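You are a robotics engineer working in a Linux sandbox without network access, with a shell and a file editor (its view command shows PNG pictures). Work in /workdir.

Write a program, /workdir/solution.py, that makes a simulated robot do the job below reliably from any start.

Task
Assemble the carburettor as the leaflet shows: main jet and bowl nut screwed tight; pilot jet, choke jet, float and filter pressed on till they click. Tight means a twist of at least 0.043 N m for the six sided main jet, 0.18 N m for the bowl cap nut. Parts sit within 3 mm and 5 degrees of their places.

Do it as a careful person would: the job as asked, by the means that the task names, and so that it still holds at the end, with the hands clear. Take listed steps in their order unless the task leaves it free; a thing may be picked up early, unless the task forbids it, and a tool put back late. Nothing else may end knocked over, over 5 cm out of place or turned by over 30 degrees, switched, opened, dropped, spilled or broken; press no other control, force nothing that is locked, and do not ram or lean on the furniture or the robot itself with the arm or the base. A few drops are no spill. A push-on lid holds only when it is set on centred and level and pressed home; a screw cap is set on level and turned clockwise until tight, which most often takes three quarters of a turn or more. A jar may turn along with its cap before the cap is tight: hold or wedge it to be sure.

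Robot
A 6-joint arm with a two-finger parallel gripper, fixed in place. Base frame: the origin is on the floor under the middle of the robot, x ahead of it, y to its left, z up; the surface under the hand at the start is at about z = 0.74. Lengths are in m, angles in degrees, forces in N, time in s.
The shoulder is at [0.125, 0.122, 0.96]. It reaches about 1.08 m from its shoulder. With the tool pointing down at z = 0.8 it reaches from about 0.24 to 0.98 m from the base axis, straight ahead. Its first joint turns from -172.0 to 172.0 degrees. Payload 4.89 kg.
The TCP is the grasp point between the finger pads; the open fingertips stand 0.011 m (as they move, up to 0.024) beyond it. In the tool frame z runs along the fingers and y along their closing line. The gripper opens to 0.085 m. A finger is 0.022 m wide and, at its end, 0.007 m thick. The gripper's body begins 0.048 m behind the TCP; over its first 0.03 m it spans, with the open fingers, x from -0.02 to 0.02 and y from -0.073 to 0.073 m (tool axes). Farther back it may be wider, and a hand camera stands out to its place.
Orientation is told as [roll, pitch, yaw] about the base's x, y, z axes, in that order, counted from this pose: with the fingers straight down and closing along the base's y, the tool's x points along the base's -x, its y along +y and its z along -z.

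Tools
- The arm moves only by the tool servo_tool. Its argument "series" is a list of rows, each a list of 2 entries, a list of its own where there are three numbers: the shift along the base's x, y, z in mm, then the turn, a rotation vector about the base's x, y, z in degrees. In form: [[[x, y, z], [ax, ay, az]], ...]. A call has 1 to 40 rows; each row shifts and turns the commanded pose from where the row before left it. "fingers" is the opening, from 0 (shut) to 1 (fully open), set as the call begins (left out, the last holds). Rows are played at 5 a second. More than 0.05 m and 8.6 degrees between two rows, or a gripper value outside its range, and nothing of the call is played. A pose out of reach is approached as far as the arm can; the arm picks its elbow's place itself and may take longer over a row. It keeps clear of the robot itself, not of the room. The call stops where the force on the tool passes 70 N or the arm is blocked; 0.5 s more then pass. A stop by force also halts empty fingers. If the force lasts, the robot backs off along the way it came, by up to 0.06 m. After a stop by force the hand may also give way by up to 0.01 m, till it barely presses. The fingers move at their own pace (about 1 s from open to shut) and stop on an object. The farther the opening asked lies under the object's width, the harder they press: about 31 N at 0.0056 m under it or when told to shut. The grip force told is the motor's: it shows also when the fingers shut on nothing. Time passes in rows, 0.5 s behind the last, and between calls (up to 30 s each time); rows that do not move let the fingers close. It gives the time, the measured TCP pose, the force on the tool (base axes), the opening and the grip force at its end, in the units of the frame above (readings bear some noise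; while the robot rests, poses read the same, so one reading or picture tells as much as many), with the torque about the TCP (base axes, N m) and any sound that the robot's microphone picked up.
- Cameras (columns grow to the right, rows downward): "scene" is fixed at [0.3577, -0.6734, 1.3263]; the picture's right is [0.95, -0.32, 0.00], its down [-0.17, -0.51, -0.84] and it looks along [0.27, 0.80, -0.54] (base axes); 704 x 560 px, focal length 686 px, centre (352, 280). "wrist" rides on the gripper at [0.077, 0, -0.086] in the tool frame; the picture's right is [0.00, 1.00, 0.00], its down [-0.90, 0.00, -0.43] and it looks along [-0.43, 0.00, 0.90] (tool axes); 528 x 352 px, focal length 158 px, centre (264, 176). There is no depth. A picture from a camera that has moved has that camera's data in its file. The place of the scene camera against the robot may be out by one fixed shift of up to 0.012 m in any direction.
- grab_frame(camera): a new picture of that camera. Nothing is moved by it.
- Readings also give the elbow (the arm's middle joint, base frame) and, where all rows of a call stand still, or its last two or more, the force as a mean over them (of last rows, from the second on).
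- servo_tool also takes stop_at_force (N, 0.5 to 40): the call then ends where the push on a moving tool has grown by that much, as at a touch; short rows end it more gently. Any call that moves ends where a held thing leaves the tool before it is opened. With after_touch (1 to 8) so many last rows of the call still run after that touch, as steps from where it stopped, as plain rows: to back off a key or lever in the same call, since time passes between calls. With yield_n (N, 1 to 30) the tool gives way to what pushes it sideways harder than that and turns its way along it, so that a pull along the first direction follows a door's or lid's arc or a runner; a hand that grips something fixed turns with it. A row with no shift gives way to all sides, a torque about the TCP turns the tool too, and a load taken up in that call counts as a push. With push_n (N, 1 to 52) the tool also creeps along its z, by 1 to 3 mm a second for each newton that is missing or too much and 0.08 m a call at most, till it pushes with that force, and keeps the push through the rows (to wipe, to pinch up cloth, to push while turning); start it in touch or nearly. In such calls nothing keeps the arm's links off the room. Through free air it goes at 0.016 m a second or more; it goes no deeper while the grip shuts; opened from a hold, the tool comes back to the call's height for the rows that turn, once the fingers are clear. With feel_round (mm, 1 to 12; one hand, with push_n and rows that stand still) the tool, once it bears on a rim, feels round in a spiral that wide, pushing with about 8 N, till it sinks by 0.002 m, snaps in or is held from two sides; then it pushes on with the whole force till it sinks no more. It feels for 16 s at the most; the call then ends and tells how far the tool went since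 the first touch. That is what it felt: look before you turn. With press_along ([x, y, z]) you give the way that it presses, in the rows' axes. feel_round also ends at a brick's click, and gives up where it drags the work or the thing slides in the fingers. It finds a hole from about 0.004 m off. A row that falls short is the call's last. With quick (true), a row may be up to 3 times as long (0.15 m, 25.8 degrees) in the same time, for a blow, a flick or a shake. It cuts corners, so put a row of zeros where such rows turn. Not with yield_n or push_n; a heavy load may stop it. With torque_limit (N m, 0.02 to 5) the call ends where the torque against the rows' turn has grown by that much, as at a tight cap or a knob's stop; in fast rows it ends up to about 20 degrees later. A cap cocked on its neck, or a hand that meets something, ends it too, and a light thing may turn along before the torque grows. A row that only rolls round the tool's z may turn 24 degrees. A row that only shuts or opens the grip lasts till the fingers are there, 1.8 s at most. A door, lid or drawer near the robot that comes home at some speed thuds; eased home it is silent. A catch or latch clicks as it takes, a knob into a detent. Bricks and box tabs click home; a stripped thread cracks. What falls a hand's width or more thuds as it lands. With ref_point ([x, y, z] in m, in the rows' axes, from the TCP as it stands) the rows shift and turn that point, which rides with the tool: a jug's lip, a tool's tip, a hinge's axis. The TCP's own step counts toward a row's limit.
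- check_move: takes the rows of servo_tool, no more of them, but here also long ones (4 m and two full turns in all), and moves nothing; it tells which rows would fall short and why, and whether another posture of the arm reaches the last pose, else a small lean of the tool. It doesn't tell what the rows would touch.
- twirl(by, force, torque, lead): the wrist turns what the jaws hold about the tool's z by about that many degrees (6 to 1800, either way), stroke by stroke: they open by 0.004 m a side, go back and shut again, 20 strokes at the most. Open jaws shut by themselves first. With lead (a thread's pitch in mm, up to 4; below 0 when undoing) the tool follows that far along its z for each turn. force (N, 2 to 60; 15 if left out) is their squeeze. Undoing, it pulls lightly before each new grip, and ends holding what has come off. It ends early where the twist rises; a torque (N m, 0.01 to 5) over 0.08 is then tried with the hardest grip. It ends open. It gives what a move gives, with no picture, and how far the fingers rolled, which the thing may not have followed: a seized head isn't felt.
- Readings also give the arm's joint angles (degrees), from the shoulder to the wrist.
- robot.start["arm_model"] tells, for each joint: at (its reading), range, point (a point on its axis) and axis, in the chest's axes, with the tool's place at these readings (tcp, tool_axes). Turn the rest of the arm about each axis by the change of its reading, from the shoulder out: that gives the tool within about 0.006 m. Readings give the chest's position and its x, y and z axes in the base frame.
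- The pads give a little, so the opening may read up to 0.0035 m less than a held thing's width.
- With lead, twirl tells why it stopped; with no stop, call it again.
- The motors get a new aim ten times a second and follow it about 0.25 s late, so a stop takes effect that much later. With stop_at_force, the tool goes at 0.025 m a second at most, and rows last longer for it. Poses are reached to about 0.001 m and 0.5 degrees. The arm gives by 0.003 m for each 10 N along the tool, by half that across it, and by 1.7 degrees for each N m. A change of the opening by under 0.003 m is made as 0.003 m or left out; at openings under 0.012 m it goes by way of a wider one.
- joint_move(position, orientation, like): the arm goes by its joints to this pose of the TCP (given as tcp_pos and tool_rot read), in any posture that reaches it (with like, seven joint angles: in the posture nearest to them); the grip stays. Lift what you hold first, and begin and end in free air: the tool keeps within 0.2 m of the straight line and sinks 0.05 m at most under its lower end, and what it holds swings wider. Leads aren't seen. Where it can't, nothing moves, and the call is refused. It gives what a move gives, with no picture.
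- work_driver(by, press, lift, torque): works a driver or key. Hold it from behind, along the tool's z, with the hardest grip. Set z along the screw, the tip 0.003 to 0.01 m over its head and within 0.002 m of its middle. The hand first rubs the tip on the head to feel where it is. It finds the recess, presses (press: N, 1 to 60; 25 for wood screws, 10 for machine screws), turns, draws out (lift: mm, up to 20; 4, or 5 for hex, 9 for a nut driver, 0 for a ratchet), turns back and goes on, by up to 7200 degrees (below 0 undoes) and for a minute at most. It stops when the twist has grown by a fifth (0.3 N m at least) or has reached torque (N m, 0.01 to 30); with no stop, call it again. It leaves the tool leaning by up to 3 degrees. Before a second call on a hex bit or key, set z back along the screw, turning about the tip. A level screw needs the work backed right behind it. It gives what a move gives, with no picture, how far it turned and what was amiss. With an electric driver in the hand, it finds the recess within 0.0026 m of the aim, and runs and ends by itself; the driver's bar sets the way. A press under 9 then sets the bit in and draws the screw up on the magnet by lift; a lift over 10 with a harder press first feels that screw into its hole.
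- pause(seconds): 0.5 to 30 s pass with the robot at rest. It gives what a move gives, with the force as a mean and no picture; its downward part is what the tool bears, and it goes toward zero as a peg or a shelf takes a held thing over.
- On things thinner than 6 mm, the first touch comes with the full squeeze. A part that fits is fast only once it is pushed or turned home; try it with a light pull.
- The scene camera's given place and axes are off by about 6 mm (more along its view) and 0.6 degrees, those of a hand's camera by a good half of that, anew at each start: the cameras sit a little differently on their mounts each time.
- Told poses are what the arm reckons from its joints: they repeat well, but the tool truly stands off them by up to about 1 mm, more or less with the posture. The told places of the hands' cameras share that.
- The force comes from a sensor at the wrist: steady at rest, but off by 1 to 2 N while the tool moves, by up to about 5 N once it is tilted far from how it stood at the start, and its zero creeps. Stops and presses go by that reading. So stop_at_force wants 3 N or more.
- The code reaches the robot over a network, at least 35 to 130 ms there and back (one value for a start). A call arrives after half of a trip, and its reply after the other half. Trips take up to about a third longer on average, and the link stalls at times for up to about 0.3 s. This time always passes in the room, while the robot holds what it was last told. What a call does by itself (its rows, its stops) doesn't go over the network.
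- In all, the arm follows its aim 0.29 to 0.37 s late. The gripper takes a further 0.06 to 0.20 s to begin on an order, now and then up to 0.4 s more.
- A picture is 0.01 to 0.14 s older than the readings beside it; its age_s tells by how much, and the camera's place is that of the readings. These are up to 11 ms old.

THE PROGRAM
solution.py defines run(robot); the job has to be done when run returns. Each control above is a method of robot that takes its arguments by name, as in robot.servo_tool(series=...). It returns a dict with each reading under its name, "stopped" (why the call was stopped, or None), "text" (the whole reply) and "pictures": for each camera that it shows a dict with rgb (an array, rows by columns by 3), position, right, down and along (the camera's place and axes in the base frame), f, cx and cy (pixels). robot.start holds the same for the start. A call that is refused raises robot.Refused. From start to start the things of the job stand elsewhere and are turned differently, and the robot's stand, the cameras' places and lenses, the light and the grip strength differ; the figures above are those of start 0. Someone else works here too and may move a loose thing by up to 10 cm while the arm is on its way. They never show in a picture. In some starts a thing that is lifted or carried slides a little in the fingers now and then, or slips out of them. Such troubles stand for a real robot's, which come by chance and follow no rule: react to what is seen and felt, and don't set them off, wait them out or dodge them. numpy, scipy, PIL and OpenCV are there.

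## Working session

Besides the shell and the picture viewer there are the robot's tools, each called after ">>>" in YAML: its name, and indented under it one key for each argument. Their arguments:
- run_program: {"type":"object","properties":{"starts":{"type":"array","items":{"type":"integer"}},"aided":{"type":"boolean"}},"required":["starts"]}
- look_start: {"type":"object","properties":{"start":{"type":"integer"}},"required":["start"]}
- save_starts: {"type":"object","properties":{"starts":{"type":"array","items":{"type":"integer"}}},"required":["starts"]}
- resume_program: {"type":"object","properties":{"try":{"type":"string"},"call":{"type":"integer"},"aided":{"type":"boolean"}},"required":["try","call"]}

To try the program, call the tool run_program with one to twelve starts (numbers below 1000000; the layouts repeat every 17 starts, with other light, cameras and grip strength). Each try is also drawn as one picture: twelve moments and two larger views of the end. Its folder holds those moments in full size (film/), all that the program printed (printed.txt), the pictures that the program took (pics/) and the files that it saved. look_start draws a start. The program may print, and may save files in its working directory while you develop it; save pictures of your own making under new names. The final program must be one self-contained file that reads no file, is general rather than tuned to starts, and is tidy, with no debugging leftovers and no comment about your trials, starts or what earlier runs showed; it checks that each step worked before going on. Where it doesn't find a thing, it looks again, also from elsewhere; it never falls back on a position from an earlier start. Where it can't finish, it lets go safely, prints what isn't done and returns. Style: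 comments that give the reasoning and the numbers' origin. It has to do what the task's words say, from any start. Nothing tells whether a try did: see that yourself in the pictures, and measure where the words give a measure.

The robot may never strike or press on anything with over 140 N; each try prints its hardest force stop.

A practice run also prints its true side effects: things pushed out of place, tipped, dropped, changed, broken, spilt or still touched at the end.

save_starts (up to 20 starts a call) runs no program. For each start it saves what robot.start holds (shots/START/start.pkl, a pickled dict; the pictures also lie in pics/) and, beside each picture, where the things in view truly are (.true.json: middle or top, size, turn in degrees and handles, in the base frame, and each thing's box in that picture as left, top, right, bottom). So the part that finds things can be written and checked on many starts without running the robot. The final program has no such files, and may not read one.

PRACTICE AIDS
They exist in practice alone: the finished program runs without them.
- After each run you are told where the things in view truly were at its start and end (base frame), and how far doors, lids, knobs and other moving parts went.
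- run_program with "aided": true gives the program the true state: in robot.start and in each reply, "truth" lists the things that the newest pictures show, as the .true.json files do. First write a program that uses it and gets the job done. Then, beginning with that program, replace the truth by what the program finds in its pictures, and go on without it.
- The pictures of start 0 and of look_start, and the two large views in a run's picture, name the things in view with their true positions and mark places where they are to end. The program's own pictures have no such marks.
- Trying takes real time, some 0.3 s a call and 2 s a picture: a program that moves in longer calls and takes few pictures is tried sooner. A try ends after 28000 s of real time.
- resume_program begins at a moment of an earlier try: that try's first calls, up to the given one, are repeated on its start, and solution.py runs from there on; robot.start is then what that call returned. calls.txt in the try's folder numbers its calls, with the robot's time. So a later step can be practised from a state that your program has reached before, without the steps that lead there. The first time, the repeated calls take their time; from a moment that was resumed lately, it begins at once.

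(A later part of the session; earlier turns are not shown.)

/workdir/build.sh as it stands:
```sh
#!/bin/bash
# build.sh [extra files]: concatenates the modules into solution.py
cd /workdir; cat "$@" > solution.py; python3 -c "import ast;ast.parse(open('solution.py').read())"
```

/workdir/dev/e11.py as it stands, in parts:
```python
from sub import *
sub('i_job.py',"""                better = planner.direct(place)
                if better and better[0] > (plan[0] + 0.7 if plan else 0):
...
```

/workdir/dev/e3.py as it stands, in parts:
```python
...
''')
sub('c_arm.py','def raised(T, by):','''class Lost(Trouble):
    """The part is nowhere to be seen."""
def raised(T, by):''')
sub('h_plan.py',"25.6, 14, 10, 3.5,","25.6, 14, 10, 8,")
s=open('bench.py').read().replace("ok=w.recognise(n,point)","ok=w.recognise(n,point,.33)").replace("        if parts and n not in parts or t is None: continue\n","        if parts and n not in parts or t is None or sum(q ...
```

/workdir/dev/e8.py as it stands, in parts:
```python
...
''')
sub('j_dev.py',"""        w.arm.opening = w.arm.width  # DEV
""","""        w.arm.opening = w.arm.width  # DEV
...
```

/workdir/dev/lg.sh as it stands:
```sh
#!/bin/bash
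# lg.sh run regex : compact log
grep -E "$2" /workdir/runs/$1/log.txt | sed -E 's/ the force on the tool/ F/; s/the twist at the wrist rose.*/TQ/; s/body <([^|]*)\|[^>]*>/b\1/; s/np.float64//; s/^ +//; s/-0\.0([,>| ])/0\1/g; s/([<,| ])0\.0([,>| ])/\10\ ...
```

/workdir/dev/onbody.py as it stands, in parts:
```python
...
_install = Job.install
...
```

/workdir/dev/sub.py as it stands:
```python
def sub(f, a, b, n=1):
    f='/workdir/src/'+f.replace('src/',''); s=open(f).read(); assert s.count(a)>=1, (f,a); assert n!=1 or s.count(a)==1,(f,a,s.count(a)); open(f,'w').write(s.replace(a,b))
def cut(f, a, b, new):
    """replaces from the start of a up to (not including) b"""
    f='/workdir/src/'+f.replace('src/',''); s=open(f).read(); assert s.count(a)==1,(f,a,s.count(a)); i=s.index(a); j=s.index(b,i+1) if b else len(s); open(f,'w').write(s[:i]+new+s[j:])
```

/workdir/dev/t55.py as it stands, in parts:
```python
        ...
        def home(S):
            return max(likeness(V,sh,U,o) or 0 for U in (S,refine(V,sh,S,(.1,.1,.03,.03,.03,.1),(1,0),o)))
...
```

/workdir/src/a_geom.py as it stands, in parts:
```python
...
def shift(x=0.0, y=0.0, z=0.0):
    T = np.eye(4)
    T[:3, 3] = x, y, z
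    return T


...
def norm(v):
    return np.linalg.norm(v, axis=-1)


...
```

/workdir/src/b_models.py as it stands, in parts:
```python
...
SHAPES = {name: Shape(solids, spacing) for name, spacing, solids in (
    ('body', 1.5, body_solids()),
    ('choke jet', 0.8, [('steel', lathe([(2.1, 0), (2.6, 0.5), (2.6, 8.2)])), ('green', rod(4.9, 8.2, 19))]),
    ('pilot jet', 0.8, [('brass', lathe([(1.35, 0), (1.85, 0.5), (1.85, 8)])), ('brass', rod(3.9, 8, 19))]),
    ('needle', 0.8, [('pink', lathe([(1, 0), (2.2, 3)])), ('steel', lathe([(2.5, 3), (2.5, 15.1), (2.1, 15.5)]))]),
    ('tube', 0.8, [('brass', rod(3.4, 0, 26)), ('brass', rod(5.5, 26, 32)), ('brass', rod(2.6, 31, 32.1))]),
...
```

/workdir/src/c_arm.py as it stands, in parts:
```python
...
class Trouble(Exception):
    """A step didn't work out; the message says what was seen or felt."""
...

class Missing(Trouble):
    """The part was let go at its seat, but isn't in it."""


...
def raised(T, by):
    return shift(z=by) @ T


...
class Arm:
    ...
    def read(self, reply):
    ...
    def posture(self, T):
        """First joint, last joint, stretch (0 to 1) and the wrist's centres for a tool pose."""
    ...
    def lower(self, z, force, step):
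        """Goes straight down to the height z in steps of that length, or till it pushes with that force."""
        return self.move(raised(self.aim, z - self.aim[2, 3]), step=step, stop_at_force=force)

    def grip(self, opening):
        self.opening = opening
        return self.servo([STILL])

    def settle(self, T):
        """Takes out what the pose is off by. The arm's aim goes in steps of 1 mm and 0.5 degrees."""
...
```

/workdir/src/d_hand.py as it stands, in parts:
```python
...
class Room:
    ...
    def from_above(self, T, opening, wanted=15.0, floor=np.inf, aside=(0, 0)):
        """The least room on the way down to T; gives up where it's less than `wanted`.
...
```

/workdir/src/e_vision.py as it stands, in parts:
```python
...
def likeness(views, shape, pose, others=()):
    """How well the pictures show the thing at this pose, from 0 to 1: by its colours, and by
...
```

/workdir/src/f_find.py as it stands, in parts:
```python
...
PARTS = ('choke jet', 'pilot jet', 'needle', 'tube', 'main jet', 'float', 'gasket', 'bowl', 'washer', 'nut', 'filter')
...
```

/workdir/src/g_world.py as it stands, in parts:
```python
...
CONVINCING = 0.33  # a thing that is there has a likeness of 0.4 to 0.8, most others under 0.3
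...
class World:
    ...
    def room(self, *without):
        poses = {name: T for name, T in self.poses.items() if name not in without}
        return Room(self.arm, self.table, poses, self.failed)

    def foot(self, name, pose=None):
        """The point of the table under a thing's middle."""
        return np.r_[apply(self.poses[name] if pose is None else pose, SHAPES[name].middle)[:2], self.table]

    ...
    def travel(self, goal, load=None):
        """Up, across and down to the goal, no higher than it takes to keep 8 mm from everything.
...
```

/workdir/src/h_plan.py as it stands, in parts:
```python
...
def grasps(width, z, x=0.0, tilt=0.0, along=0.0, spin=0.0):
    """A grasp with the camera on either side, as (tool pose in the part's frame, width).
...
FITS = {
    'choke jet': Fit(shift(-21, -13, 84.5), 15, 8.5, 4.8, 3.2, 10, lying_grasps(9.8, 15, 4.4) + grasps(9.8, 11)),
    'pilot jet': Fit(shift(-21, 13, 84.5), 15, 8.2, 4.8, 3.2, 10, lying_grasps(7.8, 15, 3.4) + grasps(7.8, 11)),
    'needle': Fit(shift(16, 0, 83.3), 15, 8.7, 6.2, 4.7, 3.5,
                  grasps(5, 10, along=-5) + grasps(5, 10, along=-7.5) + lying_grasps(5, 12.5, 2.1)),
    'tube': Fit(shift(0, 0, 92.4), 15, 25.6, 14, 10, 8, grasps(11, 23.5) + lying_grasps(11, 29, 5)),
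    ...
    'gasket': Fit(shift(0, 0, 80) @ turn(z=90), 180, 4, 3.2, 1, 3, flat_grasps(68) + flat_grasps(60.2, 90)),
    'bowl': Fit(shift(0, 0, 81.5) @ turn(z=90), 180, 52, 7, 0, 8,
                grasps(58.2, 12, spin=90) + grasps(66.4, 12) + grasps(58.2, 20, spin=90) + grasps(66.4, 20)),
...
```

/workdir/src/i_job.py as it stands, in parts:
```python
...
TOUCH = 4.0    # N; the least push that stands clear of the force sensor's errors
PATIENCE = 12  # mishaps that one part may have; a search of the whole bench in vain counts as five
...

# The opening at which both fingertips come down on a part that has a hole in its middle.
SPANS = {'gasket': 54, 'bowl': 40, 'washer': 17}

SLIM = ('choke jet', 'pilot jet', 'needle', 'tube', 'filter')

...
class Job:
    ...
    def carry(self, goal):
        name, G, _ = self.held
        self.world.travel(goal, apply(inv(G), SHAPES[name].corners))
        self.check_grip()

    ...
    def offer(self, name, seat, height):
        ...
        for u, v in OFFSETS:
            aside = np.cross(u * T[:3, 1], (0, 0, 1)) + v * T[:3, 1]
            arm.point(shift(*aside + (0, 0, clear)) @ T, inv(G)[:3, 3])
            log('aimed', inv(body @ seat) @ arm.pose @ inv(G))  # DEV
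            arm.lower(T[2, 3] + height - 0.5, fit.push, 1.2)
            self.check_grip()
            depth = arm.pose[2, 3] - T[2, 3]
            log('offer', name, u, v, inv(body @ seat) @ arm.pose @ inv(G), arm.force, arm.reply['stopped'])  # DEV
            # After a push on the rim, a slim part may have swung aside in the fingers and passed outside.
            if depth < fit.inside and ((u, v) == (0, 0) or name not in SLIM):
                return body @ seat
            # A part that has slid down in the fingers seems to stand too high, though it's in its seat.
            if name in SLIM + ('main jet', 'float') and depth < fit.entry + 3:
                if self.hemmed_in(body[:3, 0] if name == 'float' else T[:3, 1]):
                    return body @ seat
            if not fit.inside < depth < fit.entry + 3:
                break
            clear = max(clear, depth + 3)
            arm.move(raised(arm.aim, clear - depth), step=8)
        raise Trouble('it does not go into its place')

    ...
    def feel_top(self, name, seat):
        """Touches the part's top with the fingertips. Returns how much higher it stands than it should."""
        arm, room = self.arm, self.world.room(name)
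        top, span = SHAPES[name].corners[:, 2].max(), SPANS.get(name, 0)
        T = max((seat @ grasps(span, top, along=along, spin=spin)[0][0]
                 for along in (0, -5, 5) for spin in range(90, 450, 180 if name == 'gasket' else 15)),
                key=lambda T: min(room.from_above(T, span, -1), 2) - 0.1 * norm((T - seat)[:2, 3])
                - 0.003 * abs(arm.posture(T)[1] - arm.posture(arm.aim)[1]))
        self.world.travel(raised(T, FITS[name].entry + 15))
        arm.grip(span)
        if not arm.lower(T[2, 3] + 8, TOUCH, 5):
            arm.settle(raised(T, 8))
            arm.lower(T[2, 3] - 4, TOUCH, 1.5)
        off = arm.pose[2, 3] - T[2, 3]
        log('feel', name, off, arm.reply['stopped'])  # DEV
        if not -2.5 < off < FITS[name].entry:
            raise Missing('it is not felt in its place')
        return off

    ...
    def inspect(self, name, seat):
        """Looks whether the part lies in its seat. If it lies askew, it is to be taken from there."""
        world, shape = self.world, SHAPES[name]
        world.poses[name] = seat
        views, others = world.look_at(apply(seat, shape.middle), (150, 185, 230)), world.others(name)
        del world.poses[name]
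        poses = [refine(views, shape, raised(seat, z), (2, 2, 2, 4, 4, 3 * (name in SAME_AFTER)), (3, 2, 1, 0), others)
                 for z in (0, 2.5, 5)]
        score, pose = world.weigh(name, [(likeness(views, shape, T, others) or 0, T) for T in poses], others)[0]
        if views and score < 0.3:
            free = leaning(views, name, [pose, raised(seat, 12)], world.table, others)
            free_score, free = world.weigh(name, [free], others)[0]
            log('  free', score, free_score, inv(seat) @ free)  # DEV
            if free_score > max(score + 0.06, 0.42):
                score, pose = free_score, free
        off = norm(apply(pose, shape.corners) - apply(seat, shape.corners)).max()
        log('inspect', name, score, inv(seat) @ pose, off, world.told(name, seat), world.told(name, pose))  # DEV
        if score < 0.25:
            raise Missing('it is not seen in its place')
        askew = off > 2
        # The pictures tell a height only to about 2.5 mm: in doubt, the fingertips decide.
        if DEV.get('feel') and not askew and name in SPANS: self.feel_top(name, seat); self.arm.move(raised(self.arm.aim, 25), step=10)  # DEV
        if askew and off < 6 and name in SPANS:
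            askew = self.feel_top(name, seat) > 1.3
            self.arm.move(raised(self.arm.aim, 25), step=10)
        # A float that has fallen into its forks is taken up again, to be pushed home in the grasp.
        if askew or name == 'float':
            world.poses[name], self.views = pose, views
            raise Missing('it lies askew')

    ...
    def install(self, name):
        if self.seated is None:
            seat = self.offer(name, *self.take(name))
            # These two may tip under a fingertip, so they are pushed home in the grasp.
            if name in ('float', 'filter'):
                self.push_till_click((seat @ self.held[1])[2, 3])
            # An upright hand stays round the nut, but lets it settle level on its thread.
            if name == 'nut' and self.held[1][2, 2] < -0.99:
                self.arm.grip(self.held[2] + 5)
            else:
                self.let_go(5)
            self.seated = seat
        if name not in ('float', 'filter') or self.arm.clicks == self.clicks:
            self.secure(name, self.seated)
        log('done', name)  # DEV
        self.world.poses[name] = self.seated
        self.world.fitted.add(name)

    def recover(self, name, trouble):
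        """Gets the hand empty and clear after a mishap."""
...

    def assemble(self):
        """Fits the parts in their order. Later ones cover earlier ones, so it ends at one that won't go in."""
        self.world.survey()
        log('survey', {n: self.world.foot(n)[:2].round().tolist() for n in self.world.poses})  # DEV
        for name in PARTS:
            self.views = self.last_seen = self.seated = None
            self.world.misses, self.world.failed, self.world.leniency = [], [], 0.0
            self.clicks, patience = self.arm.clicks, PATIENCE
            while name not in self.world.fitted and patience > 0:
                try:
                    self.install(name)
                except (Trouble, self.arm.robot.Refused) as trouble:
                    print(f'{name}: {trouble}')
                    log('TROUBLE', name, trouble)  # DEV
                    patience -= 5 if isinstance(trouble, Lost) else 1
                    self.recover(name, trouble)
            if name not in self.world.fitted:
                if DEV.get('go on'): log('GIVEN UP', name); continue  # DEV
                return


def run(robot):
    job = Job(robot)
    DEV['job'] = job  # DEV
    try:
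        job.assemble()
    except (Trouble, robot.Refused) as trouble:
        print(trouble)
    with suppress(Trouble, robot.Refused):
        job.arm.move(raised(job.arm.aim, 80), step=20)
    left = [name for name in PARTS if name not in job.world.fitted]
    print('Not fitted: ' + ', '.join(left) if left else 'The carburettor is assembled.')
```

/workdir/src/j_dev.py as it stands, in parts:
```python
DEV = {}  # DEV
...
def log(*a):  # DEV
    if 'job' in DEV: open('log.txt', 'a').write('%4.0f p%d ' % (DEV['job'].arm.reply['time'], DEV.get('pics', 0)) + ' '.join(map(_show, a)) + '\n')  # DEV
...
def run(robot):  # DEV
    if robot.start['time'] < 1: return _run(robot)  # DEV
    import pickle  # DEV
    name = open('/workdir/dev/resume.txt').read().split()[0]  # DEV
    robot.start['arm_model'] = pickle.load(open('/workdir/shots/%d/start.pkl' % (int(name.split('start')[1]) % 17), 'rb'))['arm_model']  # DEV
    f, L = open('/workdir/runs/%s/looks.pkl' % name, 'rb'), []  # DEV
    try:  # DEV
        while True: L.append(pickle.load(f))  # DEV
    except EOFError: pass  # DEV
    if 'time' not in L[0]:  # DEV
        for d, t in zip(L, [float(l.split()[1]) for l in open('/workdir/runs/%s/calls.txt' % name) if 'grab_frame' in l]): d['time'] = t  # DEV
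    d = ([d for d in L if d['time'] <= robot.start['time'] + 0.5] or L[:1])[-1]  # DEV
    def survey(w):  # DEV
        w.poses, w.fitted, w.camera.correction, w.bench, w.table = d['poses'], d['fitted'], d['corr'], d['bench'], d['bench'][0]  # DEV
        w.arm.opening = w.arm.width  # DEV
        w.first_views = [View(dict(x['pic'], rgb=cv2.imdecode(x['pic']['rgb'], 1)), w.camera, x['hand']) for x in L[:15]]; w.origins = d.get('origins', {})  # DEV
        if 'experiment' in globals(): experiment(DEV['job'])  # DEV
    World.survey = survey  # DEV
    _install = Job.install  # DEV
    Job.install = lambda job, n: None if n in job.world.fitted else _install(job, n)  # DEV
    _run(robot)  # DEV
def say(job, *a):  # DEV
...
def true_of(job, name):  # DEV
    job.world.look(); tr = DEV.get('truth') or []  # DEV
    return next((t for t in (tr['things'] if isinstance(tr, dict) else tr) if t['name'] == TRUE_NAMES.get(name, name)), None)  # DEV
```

```bash
cd /workdir && cat > /tmp/e.py <<'E'
exec(open('/workdir/dev/sub.py').read())
f='i_job.py'
cut(f,"# The opening at which both fingertips come down","SLIM = (","""# The seal that goes on before a part: lying askew, it keeps that part from going home.
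SEALS = {'bowl': 'gasket', 'nut': 'washer'}

""")
cut(f,"        top, span = SHAPES[name].corners[:, 2].max(), SPANS.get(name, 0)","        if not arm.lower(T[2, 3] + 8, TOUCH, 5):","""        top = SHAPES[name].corners[:, 2].max()
        T = max((seat @ grasps(0, top, along=along, spin=spin)[0][0] for along in (0, -5, 5) for spin in range(0, 360, 15)),
                key=lambda T: min(room.from_above(T, 0, -1), 2) - 0.1 * norm((T - seat)[:2, 3])
                - 0.003 * abs(arm.posture(T)[1] - arm.posture(arm.aim)[1]))
        self.world.travel(raised(T, FITS[name].entry + 15))
        arm.grip(0)
""")
sub(f,'"""Touches the part\'s top with the fingertips.','"""Touches the part\'s top with the shut fingertips.')
cut(f,"        askew = off > 2\n","        # A float that has fallen","""        # The pictures tell a height only to about 3 mm: so a pose near the seat has to fit them clearly better.
        askew = off > 4 or off > 2 and score > (likeness(views, shape, seat, others) or 0) + 0.05
""")
sub(f,"""        self.world.poses[name] = self.seated
        self.world.fitted.add(name)
""","""        self.world.poses[name], self.seated = self.seated, None
        self.world.fitted.add(name)
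""")
sub(f,"        raise Trouble('it does not go into its place')","        raise Blocked('it does not go into its place')")
cut(f,"    def assemble(self):","def run(robot):",'''    def fit(self, name):
        """Works at a part till it is home or has had too many mishaps. Returns whether it is home.

        A part that was home before is checked anew.
        """
        world = self.world
        self.views = self.last_seen = None
        self.seated = world.poses.pop(name) if name in world.fitted else None
        world.fitted.discard(name)
        world.misses, world.failed, world.leniency = [], [], 0.0
        self.clicks, patience = self.arm.clicks, PATIENCE
        while patience > 0:
            try:
                self.install(name)
                return True
            except (Trouble, self.arm.robot.Refused) as trouble:
                print(f'{name}: {trouble}')
                log('TROUBLE', name, trouble)  # DEV
                patience -= 5 if isinstance(trouble, Lost) else 1
                self.recover(name, trouble)
                if isinstance(trouble, Blocked) and name in SEALS and not self.fit(SEALS[name]):
                    break
        return False

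    def assemble(self):
        """Fits the parts in their order. Later ones cover earlier ones, so it ends at one that won't go in."""
        self.world.survey()
        log('survey', {n: self.world.foot(n)[:2].round().tolist() for n in self.world.poses})  # DEV
        for name in PARTS:
            if not self.fit(name):
                if DEV.get('go on'): log('GIVEN UP', name); continue  # DEV
                return


''')
sub('c_arm.py','''class Missing(Trouble):''','''class Blocked(Trouble):
    """The held part doesn't go into its seat."""


class Missing(Trouble):''')
sub('h_plan.py',"180, 52, 7, 0, 8,","180, 52, 3.3, 0, 8,")
sub('j_dev.py',"""    _install = Job.install  # DEV
    Job.install = lambda job, n: None if n in job.world.fitted else _install(job, n)  # DEV
""","""    def assemble(job):  # DEV
        job.world.survey()  # DEV
        for n in PARTS:  # DEV
            if n not in job.world.fitted and not job.fit(n): return  # DEV
    Job.assemble = assemble  # DEV
""")
E
python3 /tmp/e.py && grep -n "offer bowl" runs/054_start136/log.txt | cut -c1-150 | head -5; for r in runs/05[234]_*; do grep -h "offer bowl" $r/log.txt | head -1 | sed -E 's/.*<[^,]*,[^,]*,([^|]*)\|.*/\1/'; done | sort -n | tr '\n' ' '; cat dev/drop.py dev/onbody.py | head -80
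```

```text
111: 736 p69 offer bowl 0.00 0 <0.3,-0.2,3.7|0.0,0.0,0.1> 0.3,0.3,0.6  the force on the tool
122: 788 p74 offer bowl 0.00 0 <0.0,0.1,4.2|-0.1,-0.4,0.1> 0.3,0.6,0.5  the force on the tool
133: 844 p79 offer bowl 0.00 0 <0.0,0.3,4.2|-0.5,-0.7,-0.3> 0.4,0.6,0.4  the force on the tool
144: 901 p84 offer bowl 0.00 0 <-0.0,0.6,4.5|0.1,0.9,0.0> 0.4,0.9,1.5  the force on the tool
155: 954 p89 offer bowl 0.00 0 <-0.1,0.2,4.0|-0.3,-0.4,0.3> -0.2,0.8,1.4  the force on the tool
-0.4 -0.3 -0.2 -0.2 -0.2 -0.1 -0.1 -0.1 -0.1 -0.0 -0.0 -0.0 0.0 0.0 0.0 0.1 0.1 0.1 0.2 0.2 0.2 0.3 0.4 0.4 0.6 1.0 2.6 3.7 import random
_servo, _carry = Arm.servo, Job.carry
DROPPED = set()
def carry(job, goal):
    name = job.held[0]
    if name not in DROPPED and name in DROP and norm((goal - job.world.body)[:2, 3]) < 75:
        DROPPED.add(name); DEV['drop'] = name
    try: return _carry(job, goal)
    finally: DEV.pop('drop', None)
def servo(arm, rows, **o):
    if 'drop' in DEV and len(rows) > 4:
        name = DEV.pop('drop'); k = max(1, int(len(rows) * random.uniform(*SPAN)))
        _servo(arm, rows[:k], **o); arm.opening = min(arm.width + 14, 85); r = _servo(arm, [STILL] * 3)
        job = DEV['job']; at = arm.pose @ inv(job.held[1]); t = true_of(job, name)
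        log('DROP', name, inv(job.world.body) @ at, '->', t and apply(inv(job.world.body), np.array(t['centre']) * 1000), t and t['tilt'])
        r['stopped'] = 'the held thing left the tool'; return r
    return _servo(arm, rows, **o)
Arm.servo, Job.carry = servo, carry
DROP, SPAN = PARTS, (0.05, 0.75)
DEV['go on'] = True
import random
def _drop_on(job, name):
    w, arm = job.world, job.arm; G = job.held[1]; load = apply(inv(G), SHAPES[name].corners); room = w.room(name); big = SHAPES[name].radius > 20
    for _ in range(3000):
        x, y = random.uniform(-22, 22), random.uniform(-20, 20)
        P = w.body @ shift(x, y, random.uniform(95, 150 if big or name in ('washer', 'nut', 'filter') else 115)) @ turn(z=random.uniform(0, 360)) @ turn(y=random.uniform(0, 25 if big else 90)) @ turn(z=random.uniform(0, 360)) @ shift(*-SHAPES[name].middle)
        T = P @ G
        if usable(T, .3) and 1 < room(T, (arm.width, arm.width + 8), load) < 5 and room.from_above(T, arm.width + 8, 1) > 1 and all(room(raised(T, z), arm.width, load) > 1 for z in (10, 25, 50)): break
    else: raise Trouble('no drop pose')
    job.carry(T); arm.grip(min(arm.width + 8, 85)); arm.servo([STILL] * 3); job.held = None; arm.move(raised(arm.aim, 50)); t = true_of(job, name)
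    log('DROP', name, x, y, '->', t and apply(inv(w.body), np.array(t['centre']) * 1000), t and t['tilt'])
    job.last_seen = w.body[:3, 3]; w.poses[name] = P
_take = Job.take
COUNT = {}
def take(job, name):
    while True:
        r = _take(job, name); t = true_of(job, name)
        log('GOT', name, job.world.told(name, job.arm.pose @ inv(job.held[1])))
        COUNT[name] = COUNT.get(name, 0) + 1
        if COUNT[name] > TIMES.get(name, 0): return r
        _drop_on(job, name)
Job.take = take
TIMES = {n: 2 for n in PARTS[:5]}; PARTS_ALL = PARTS
PATIENCE = 8
DEV['go on'] = True
_install = Job.install
def install(job, name):
    if name not in TIMES and all(PARTS.index(name) > PARTS.index(n) for n in TIMES): raise Lost('skip')
    _install(job, name)
Job.install = install
```

```bash
cd /workdir && cat > /tmp/e.py <<'E'
exec(open('/workdir/dev/sub.py').read())
sub('h_plan.py',"180, 52, 3.3, 0, 8,","180, 52, 7, 0, 8,")
sub('i_job.py',"""            # After a push on the rim, a slim part""","""            # The bowl has passed the tower's top then, but stands on a gasket that lies on the 4 mm deck.
            if name == 'bowl' and 3.2 < depth < fit.inside:
                break
            # After a push on the rim, a slim part""")
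E
python3 /tmp/e.py
cat > dev/askew.py <<'E'
_offer, _inspect = Job.offer, Job.inspect
ONCE = set()
def offer(job, name, seat, height):
    if name == 'gasket' and 'o' not in ONCE:
        ONCE.add('o'); G = job.held[1]; T = job.world.body @ shift(1.5, 2.0, 0) @ seat @ G
        job.carry(raised(T, 10)); job.arm.settle(raised(T, 8)); job.arm.lower(T[2, 3] + 4.2, 3, 1.2)
        return job.world.body @ seat
    return _offer(job, name, seat, height)
def inspect(job, name, seat):
    if name == 'gasket' and 'i' not in ONCE:
        ONCE.add('i'); log('skip inspect', true_of(job, name)); return
    return _inspect(job, name, seat)
Job.offer, Job.inspect = offer, inspect
E
grep -n "done float" runs/054_start136/log.txt runs/054_start135/log.txt; cat dev/callof.sh; grep -A3 "done float" runs/054_start136/log.txt | cut -c1-100;  grep -A3 "done float" runs/054_start135/log.txt | cut -c1-100
```

```text
runs/054_start136/log.txt:89: 624 p57 done float
runs/054_start135/log.txt:108: 714 p61 done float
#!/bin/bash
# callof.sh RUN picture : call number of that picture
grep grab_frame /workdir/runs/$1/calls.txt | sed -n "$2p"
 624 p57 done float
 631 p59   see gasket [0.35, 0.27, 0.22, 0.18]
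 631 p59 plan gasket <-63.6,-214.3,14.0|0.0,-0.0,66.6> (np.float64(3.6), 0) TRUE 0.0,0.4,0.4 tilt 0
 639 p60 last look gasket 0.57 TRUE 0.0,0.4,0.4 tilt 0
 714 p61 done float
 721 p63   see gasket [0.71, 0.27, 0.24, 0.17]
 721 p63 plan gasket <-93.0,-154.2,14.0|0.0,-0.0,86.2> (np.float64(3.6), 0) TRUE 0.9,0.5,0.4 tilt 0
 729 p64 last look gasket 0.71 TRUE 0.9,0.5,0.4 tilt 0
```

```bash
cd /workdir && dev/callof.sh 054_start136 58; echo 054_start136 > dev/resume.txt; ./build.sh src/[a-j]_*.py dev/askew.py
```

```text
253 627.7 s grab_frame
```

>>> resume_program:
  try: "054_start136"
  call: 253
  aided: true

```text
start 136: the program ran to its end; ended at 1246 s after 269 calls; force stops 0; side effects: none; picture: runs/055_start136/film.png
truly, at the start (base frame, m): bowl gasket middle [0.638, -0.255, 0.755], turned -113.0 degrees; drilled float bowl middle [0.547, -0.055, 0.756], turned 2.0 degrees; fibre washer middle [0.638, 0.097, 0.758], turned -92.0 degrees; pilot jet middle [0.654, -0.159, 0.744], turned -40.0 degrees; choke jet middle [0.608, -0.018, 0.745], turned -142.0 degrees; six sided main jet middle [0.716, 0.134, 0.744], turned -11.0 degrees; twin float middle [0.741, 0.241, 0.749], turned 53.0 degrees; bowl cap nut middle [0.725, -0.173, 0.751], turned -139.0 degrees; fuel filter middle [0.623, -0.07, 0.751], turned -137.0 degrees; ribbed board middle [0.638, -0.255, 0.747], turned -113.0 degrees; peg block middle [0.74, -0.31, 0.748], turned -90.0 degrees; jet block middle [0.614, 0.143, 0.748], turned -92.0 degrees; ten amp fuse middle [0.653, -0.44, 0.759], turned -90.0 degrees; carburettor leaflet middle [0.904, 0.05, 0.873], turned -91.0 degrees; fifteen amp fuse middle [0.707, -0.44, 0.759], turned -90.0 degrees; thirty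 amp fuse middle [0.653, -0.47, 0.759], turned -90.0 degrees
truly, at the end (base frame, m): bowl gasket middle [0.7, -0.04, 0.821], turned -90.0 degrees; drilled float bowl middle [0.7, -0.04, 0.837], turned 90.0 degrees; bowl cap nut middle [0.7, -0.04, 0.866], turned -150.0 degrees; fuel filter middle [0.726, -0.09, 0.84], turned -75.0 degrees; carburettor leaflet middle [0.904, 0.05, 0.873], turned -91.0 degrees; ribbed board middle [0.638, -0.255, 0.747], turned -113.0 degrees; peg block middle [0.74, -0.31, 0.748], turned -90.0 degrees; jet block middle [0.614, 0.143, 0.748], turned -92.0 degrees; fifteen amp fuse middle [0.707, -0.44, 0.759], turned -90.0 degrees; ten amp fuse middle [0.653, -0.44, 0.759], turned -90.0 degrees; twenty amp fuse middle [0.707, -0.47, 0.759], turned -90.0 degrees; thirty amp fuse middle [0.653, -0.47, 0.759], turned -90.0 degrees; slotted block middle [0.68, -0.485, 0.748], turned -90.0 degrees; fifteen amp fuse middle [0.707, -0.5, 0.759], turned -90.0 degrees; ten amp fuse middle [0.653, -0.5, 0.759], turned -90.0 degrees
bowl: it does not go into its place
gasket: it lies askew
gasket: it lies askew
gasket: it slipped out of the fingers
The carburettor is assembled.
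```

```bash
cd /workdir && dev/lg.sh 055_start136 '.' 190 | grep -v 'aimed' | cut -c1-190 | sed -n 1,75p
```

```text
660 p10   see gasket [0.37, 0.25, 0.23, 0.2]
660 p10 plan gasket <-63.3,-214.2,14.0|0,0,66.5> ((3.6), 0) TRUE -0.3,0.3,0.4 tilt 0
664 p11 last look gasket 0.59 TRUE -0.3,0.3,0.4 tilt 0
673 p11 at part <-0.2,0.8,2.8|0.1,-0.2,0.3> None
684 p11 grip gasket 68.00 1.60
686 p12 lifted TRUE 0.3,1.0,0.2 tilt 0
701 p13 skip inspect {'name': 'bowl gasket', 'centre': [0.701, -0.038, 0.824], 'size': [0.06, 0.068, 0.002], 'yaw': -89.0, 'tilt': 6, 'foot_top_z': [0.819, 0.83]}
701 p13 done gasket
708 p15   see bowl [0.75, 0.42, 0.26, 0.2]
708 p15   rim 1.00
708 p15 plan bowl <-153.1,-13.6,0|0.0,0,1.9> ((4.3), 0) TRUE 0.1,0.4,0.6 tilt 0
714 p16 last look bowl 0.62 TRUE 0.1,0.4,0.6 tilt 0
719 p16 at part <-0.1,0,0.1|0.2,-0.5,0.1> None
721 p16 grip bowl 58.00 43.20
723 p17 lifted TRUE -0.2,0.5,0.1 tilt 1
730 p18 hover bowl b-0.1,0.2,0.1 TRUE 0.2,0.6,0 tilt 1
746 p18 offer bowl 0.00 0 <0,0.5,3.7|0.5,-0.1,0.2> 0.5,0.8,0.5  F
746 p18 TROUBLE bowl it does not go into its place
759 p18 laid bowl 0.30
770 p20   free 0.27 0.40 <-2.0,2.1,4.9|-3.0,-4.2,0.5>
770 p20 inspect gasket 0.27 <0.3,0.4,-2.3|-4.0,-5.0,0.3> 7.00 TRUE 2.1,2.6,3.4 tilt 6 TRUE 1.6,2.8,5.7 tilt 6
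770 p20 TROUBLE gasket it lies askew
781 p20 plan gasket <0.4,-0.3,77.7|-7.1,-0.8,-89.6> ((1.0), 2) TRUE 1.6,2.8,5.7 tilt 6
788 p21 last look gasket 0.37 TRUE 1.6,2.8,5.7 tilt 6
795 p21 at part <0.5,-0.6,-0.4|0,-0.2,0.2> None
809 p21 grip gasket 68.00 2.50
811 p22 lifted TRUE 0.5,2.8,5.1 tilt 4
819 p23 hover gasket b0.3,-0.1,0 TRUE 0,2.6,5.0 tilt 4
824 p23 offer gasket 0.00 0 <0,-0.2,0.3|1.0,0.5,0.3> 0.1,1.0,1.4 None
832 p25 inspect gasket 0.47 <-2.1,-0.1,2.3|-0.3,-2.9,-0.5> 4.69 TRUE -0.2,2.6,2.4 tilt 4 TRUE -0.2,0.5,0.1 tilt 4
832 p25 TROUBLE gasket it lies askew
835 p25 plan gasket <0.3,2.0,82.3|-2.5,-2.1,-90.6> ((3.9), 2) TRUE -0.2,0.5,0.1 tilt 4
840 p26 last look gasket 0.61 TRUE -0.2,0.5,0.1 tilt 4
845 p26 at part <-0.5,0.2,0.2|0.1,0.1,-0.1> None
856 p26 grip gasket 68.00 1.70
858 p27 lifted TRUE -0.2,0.5,0.7 tilt 6
866 p28 hover gasket b0.3,0,0.2 TRUE -0.5,0.6,0.2 tilt 3
873 p28 TROUBLE gasket it slipped out of the fingers
873 p29 SLIP gasket <0.3,0.4,80.5|-1.3,0.9,-90.3> TRUE -0.2,0.2,-0.1 tilt 0
881 p31 inspect gasket 0.47 <0.5,0,1.0|-0.9,1.1,-0.3> 2.04 TRUE 0.1,0.6,0.4 tilt 0 TRUE 0.1,0.1,-0.6 tilt 0
881 p31 done gasket
888 p33   see bowl [0.77, 0.32, 0.3, 0.29]
888 p33   rim 0.99
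888 p33 plan bowl <40.3,141.1,0|0.0,0,0.0> ((4.2), 0) TRUE -0.1,0.2,0.6 tilt 0
896 p34 last look bowl 0.79 TRUE -0.1,0.2,0.6 tilt 0
904 p34 at part <-0.8,-0.3,-0.7|-0.1,0,-0.2> None
906 p34 grip bowl 58.00 42.30
908 p35 lifted TRUE -0.2,0.5,-0.4 tilt 0
914 p36 hover bowl b-0.1,-0.1,0.2 TRUE 0.5,0.7,0.4 tilt 0
930 p36 offer bowl 0.00 0 <-0.2,0.4,0.5|0.7,0.4,0> -0.9,1.2,3.7 None
938 p38 inspect bowl 0.65 <-0.2,0.5,0.1|-0.2,-0.1,-0.2> 0.82 TRUE 0.2,0.7,-0.1 tilt 0 TRUE -0.4,0.4,-0.2 tilt 0
938 p38 done bowl
944 p40   see washer [0.78, 0.36]
944 p40 plan washer <-61.0,138.0,17.0|0,0.0,-1.3> ((3.0), 0) TRUE 0.2,0.1,0.2 tilt 0
948 p41 last look washer 0.75 TRUE 0.2,0.1,0.2 tilt 0
955 p41 at part <0.3,0.3,0.3|0.3,0.3,-0.1> None
959 p41 grip washer 24.00 16.50
961 p42 lifted TRUE 0.1,0.4,0.6 tilt 1
967 p43 hover washer b0.1,-0.2,0 TRUE 0.1,0.9,0.6 tilt 1
975 p43 offer washer 0.00 0 <0.1,-0.1,3.2|-0.2,0.3,-0.1> 0.4,0.7,2.3 None
983 p45 inspect washer 0.80 <-0.2,-0.4,0|2.2,-4.3,0> 1.19 TRUE 0,-0.2,0.7 tilt 0 TRUE 0.3,0.1,0.7 tilt 0
983 p45 done washer
992 p47   see nut [0.8, 0.79, 0.65, 0.56]
992 p47 plan nut <24.2,-133.4,0.1|0,0.0,10.0> ((4.5), 0) TRUE -0.1,0.8,-0.4 tilt 0
995 p48 last look nut 0.81 TRUE -0.1,0.8,-0.4 tilt 0
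1001 p48 at part <-0.5,-0.3,0.2|-0.2,-0.2,0> None
1002 p48 grip nut 22.00 43.90
1004 p49 lifted TRUE -0.1,0.6,0 tilt 1
1009 p50 hover nut b0.1,-0.3,0 TRUE -0.2,0.3,0.3 tilt 1
1018 p50 offer nut 0.00 0 <-0.2,0.1,3.8|0.9,-0.3,0> 0.5,0.5,1.2  F
1052 p50 twirl nut 0,0.9,2.3 480.00 None
1093 p50 twirl nut -0.5,-0.4,1.2 480.00 None
1118 p50 twirl nut -0.4,-0.5,0.7 112.00 TQ
1130 p50 twirl nut -0.4,-0.5,0.7 0.00 TQ
1140 p50 feel nut 0.50  F
```

```bash
cd /workdir && cat > /tmp/e.py <<'E'
exec(open('/workdir/dev/sub.py').read())
sub('i_job.py',"            if free_score > max(score + 0.06, 0.42):","            if free_score > max(score + 0.06, CONVINCING):")
E
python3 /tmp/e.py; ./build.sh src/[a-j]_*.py
```

```text
(no output)
```

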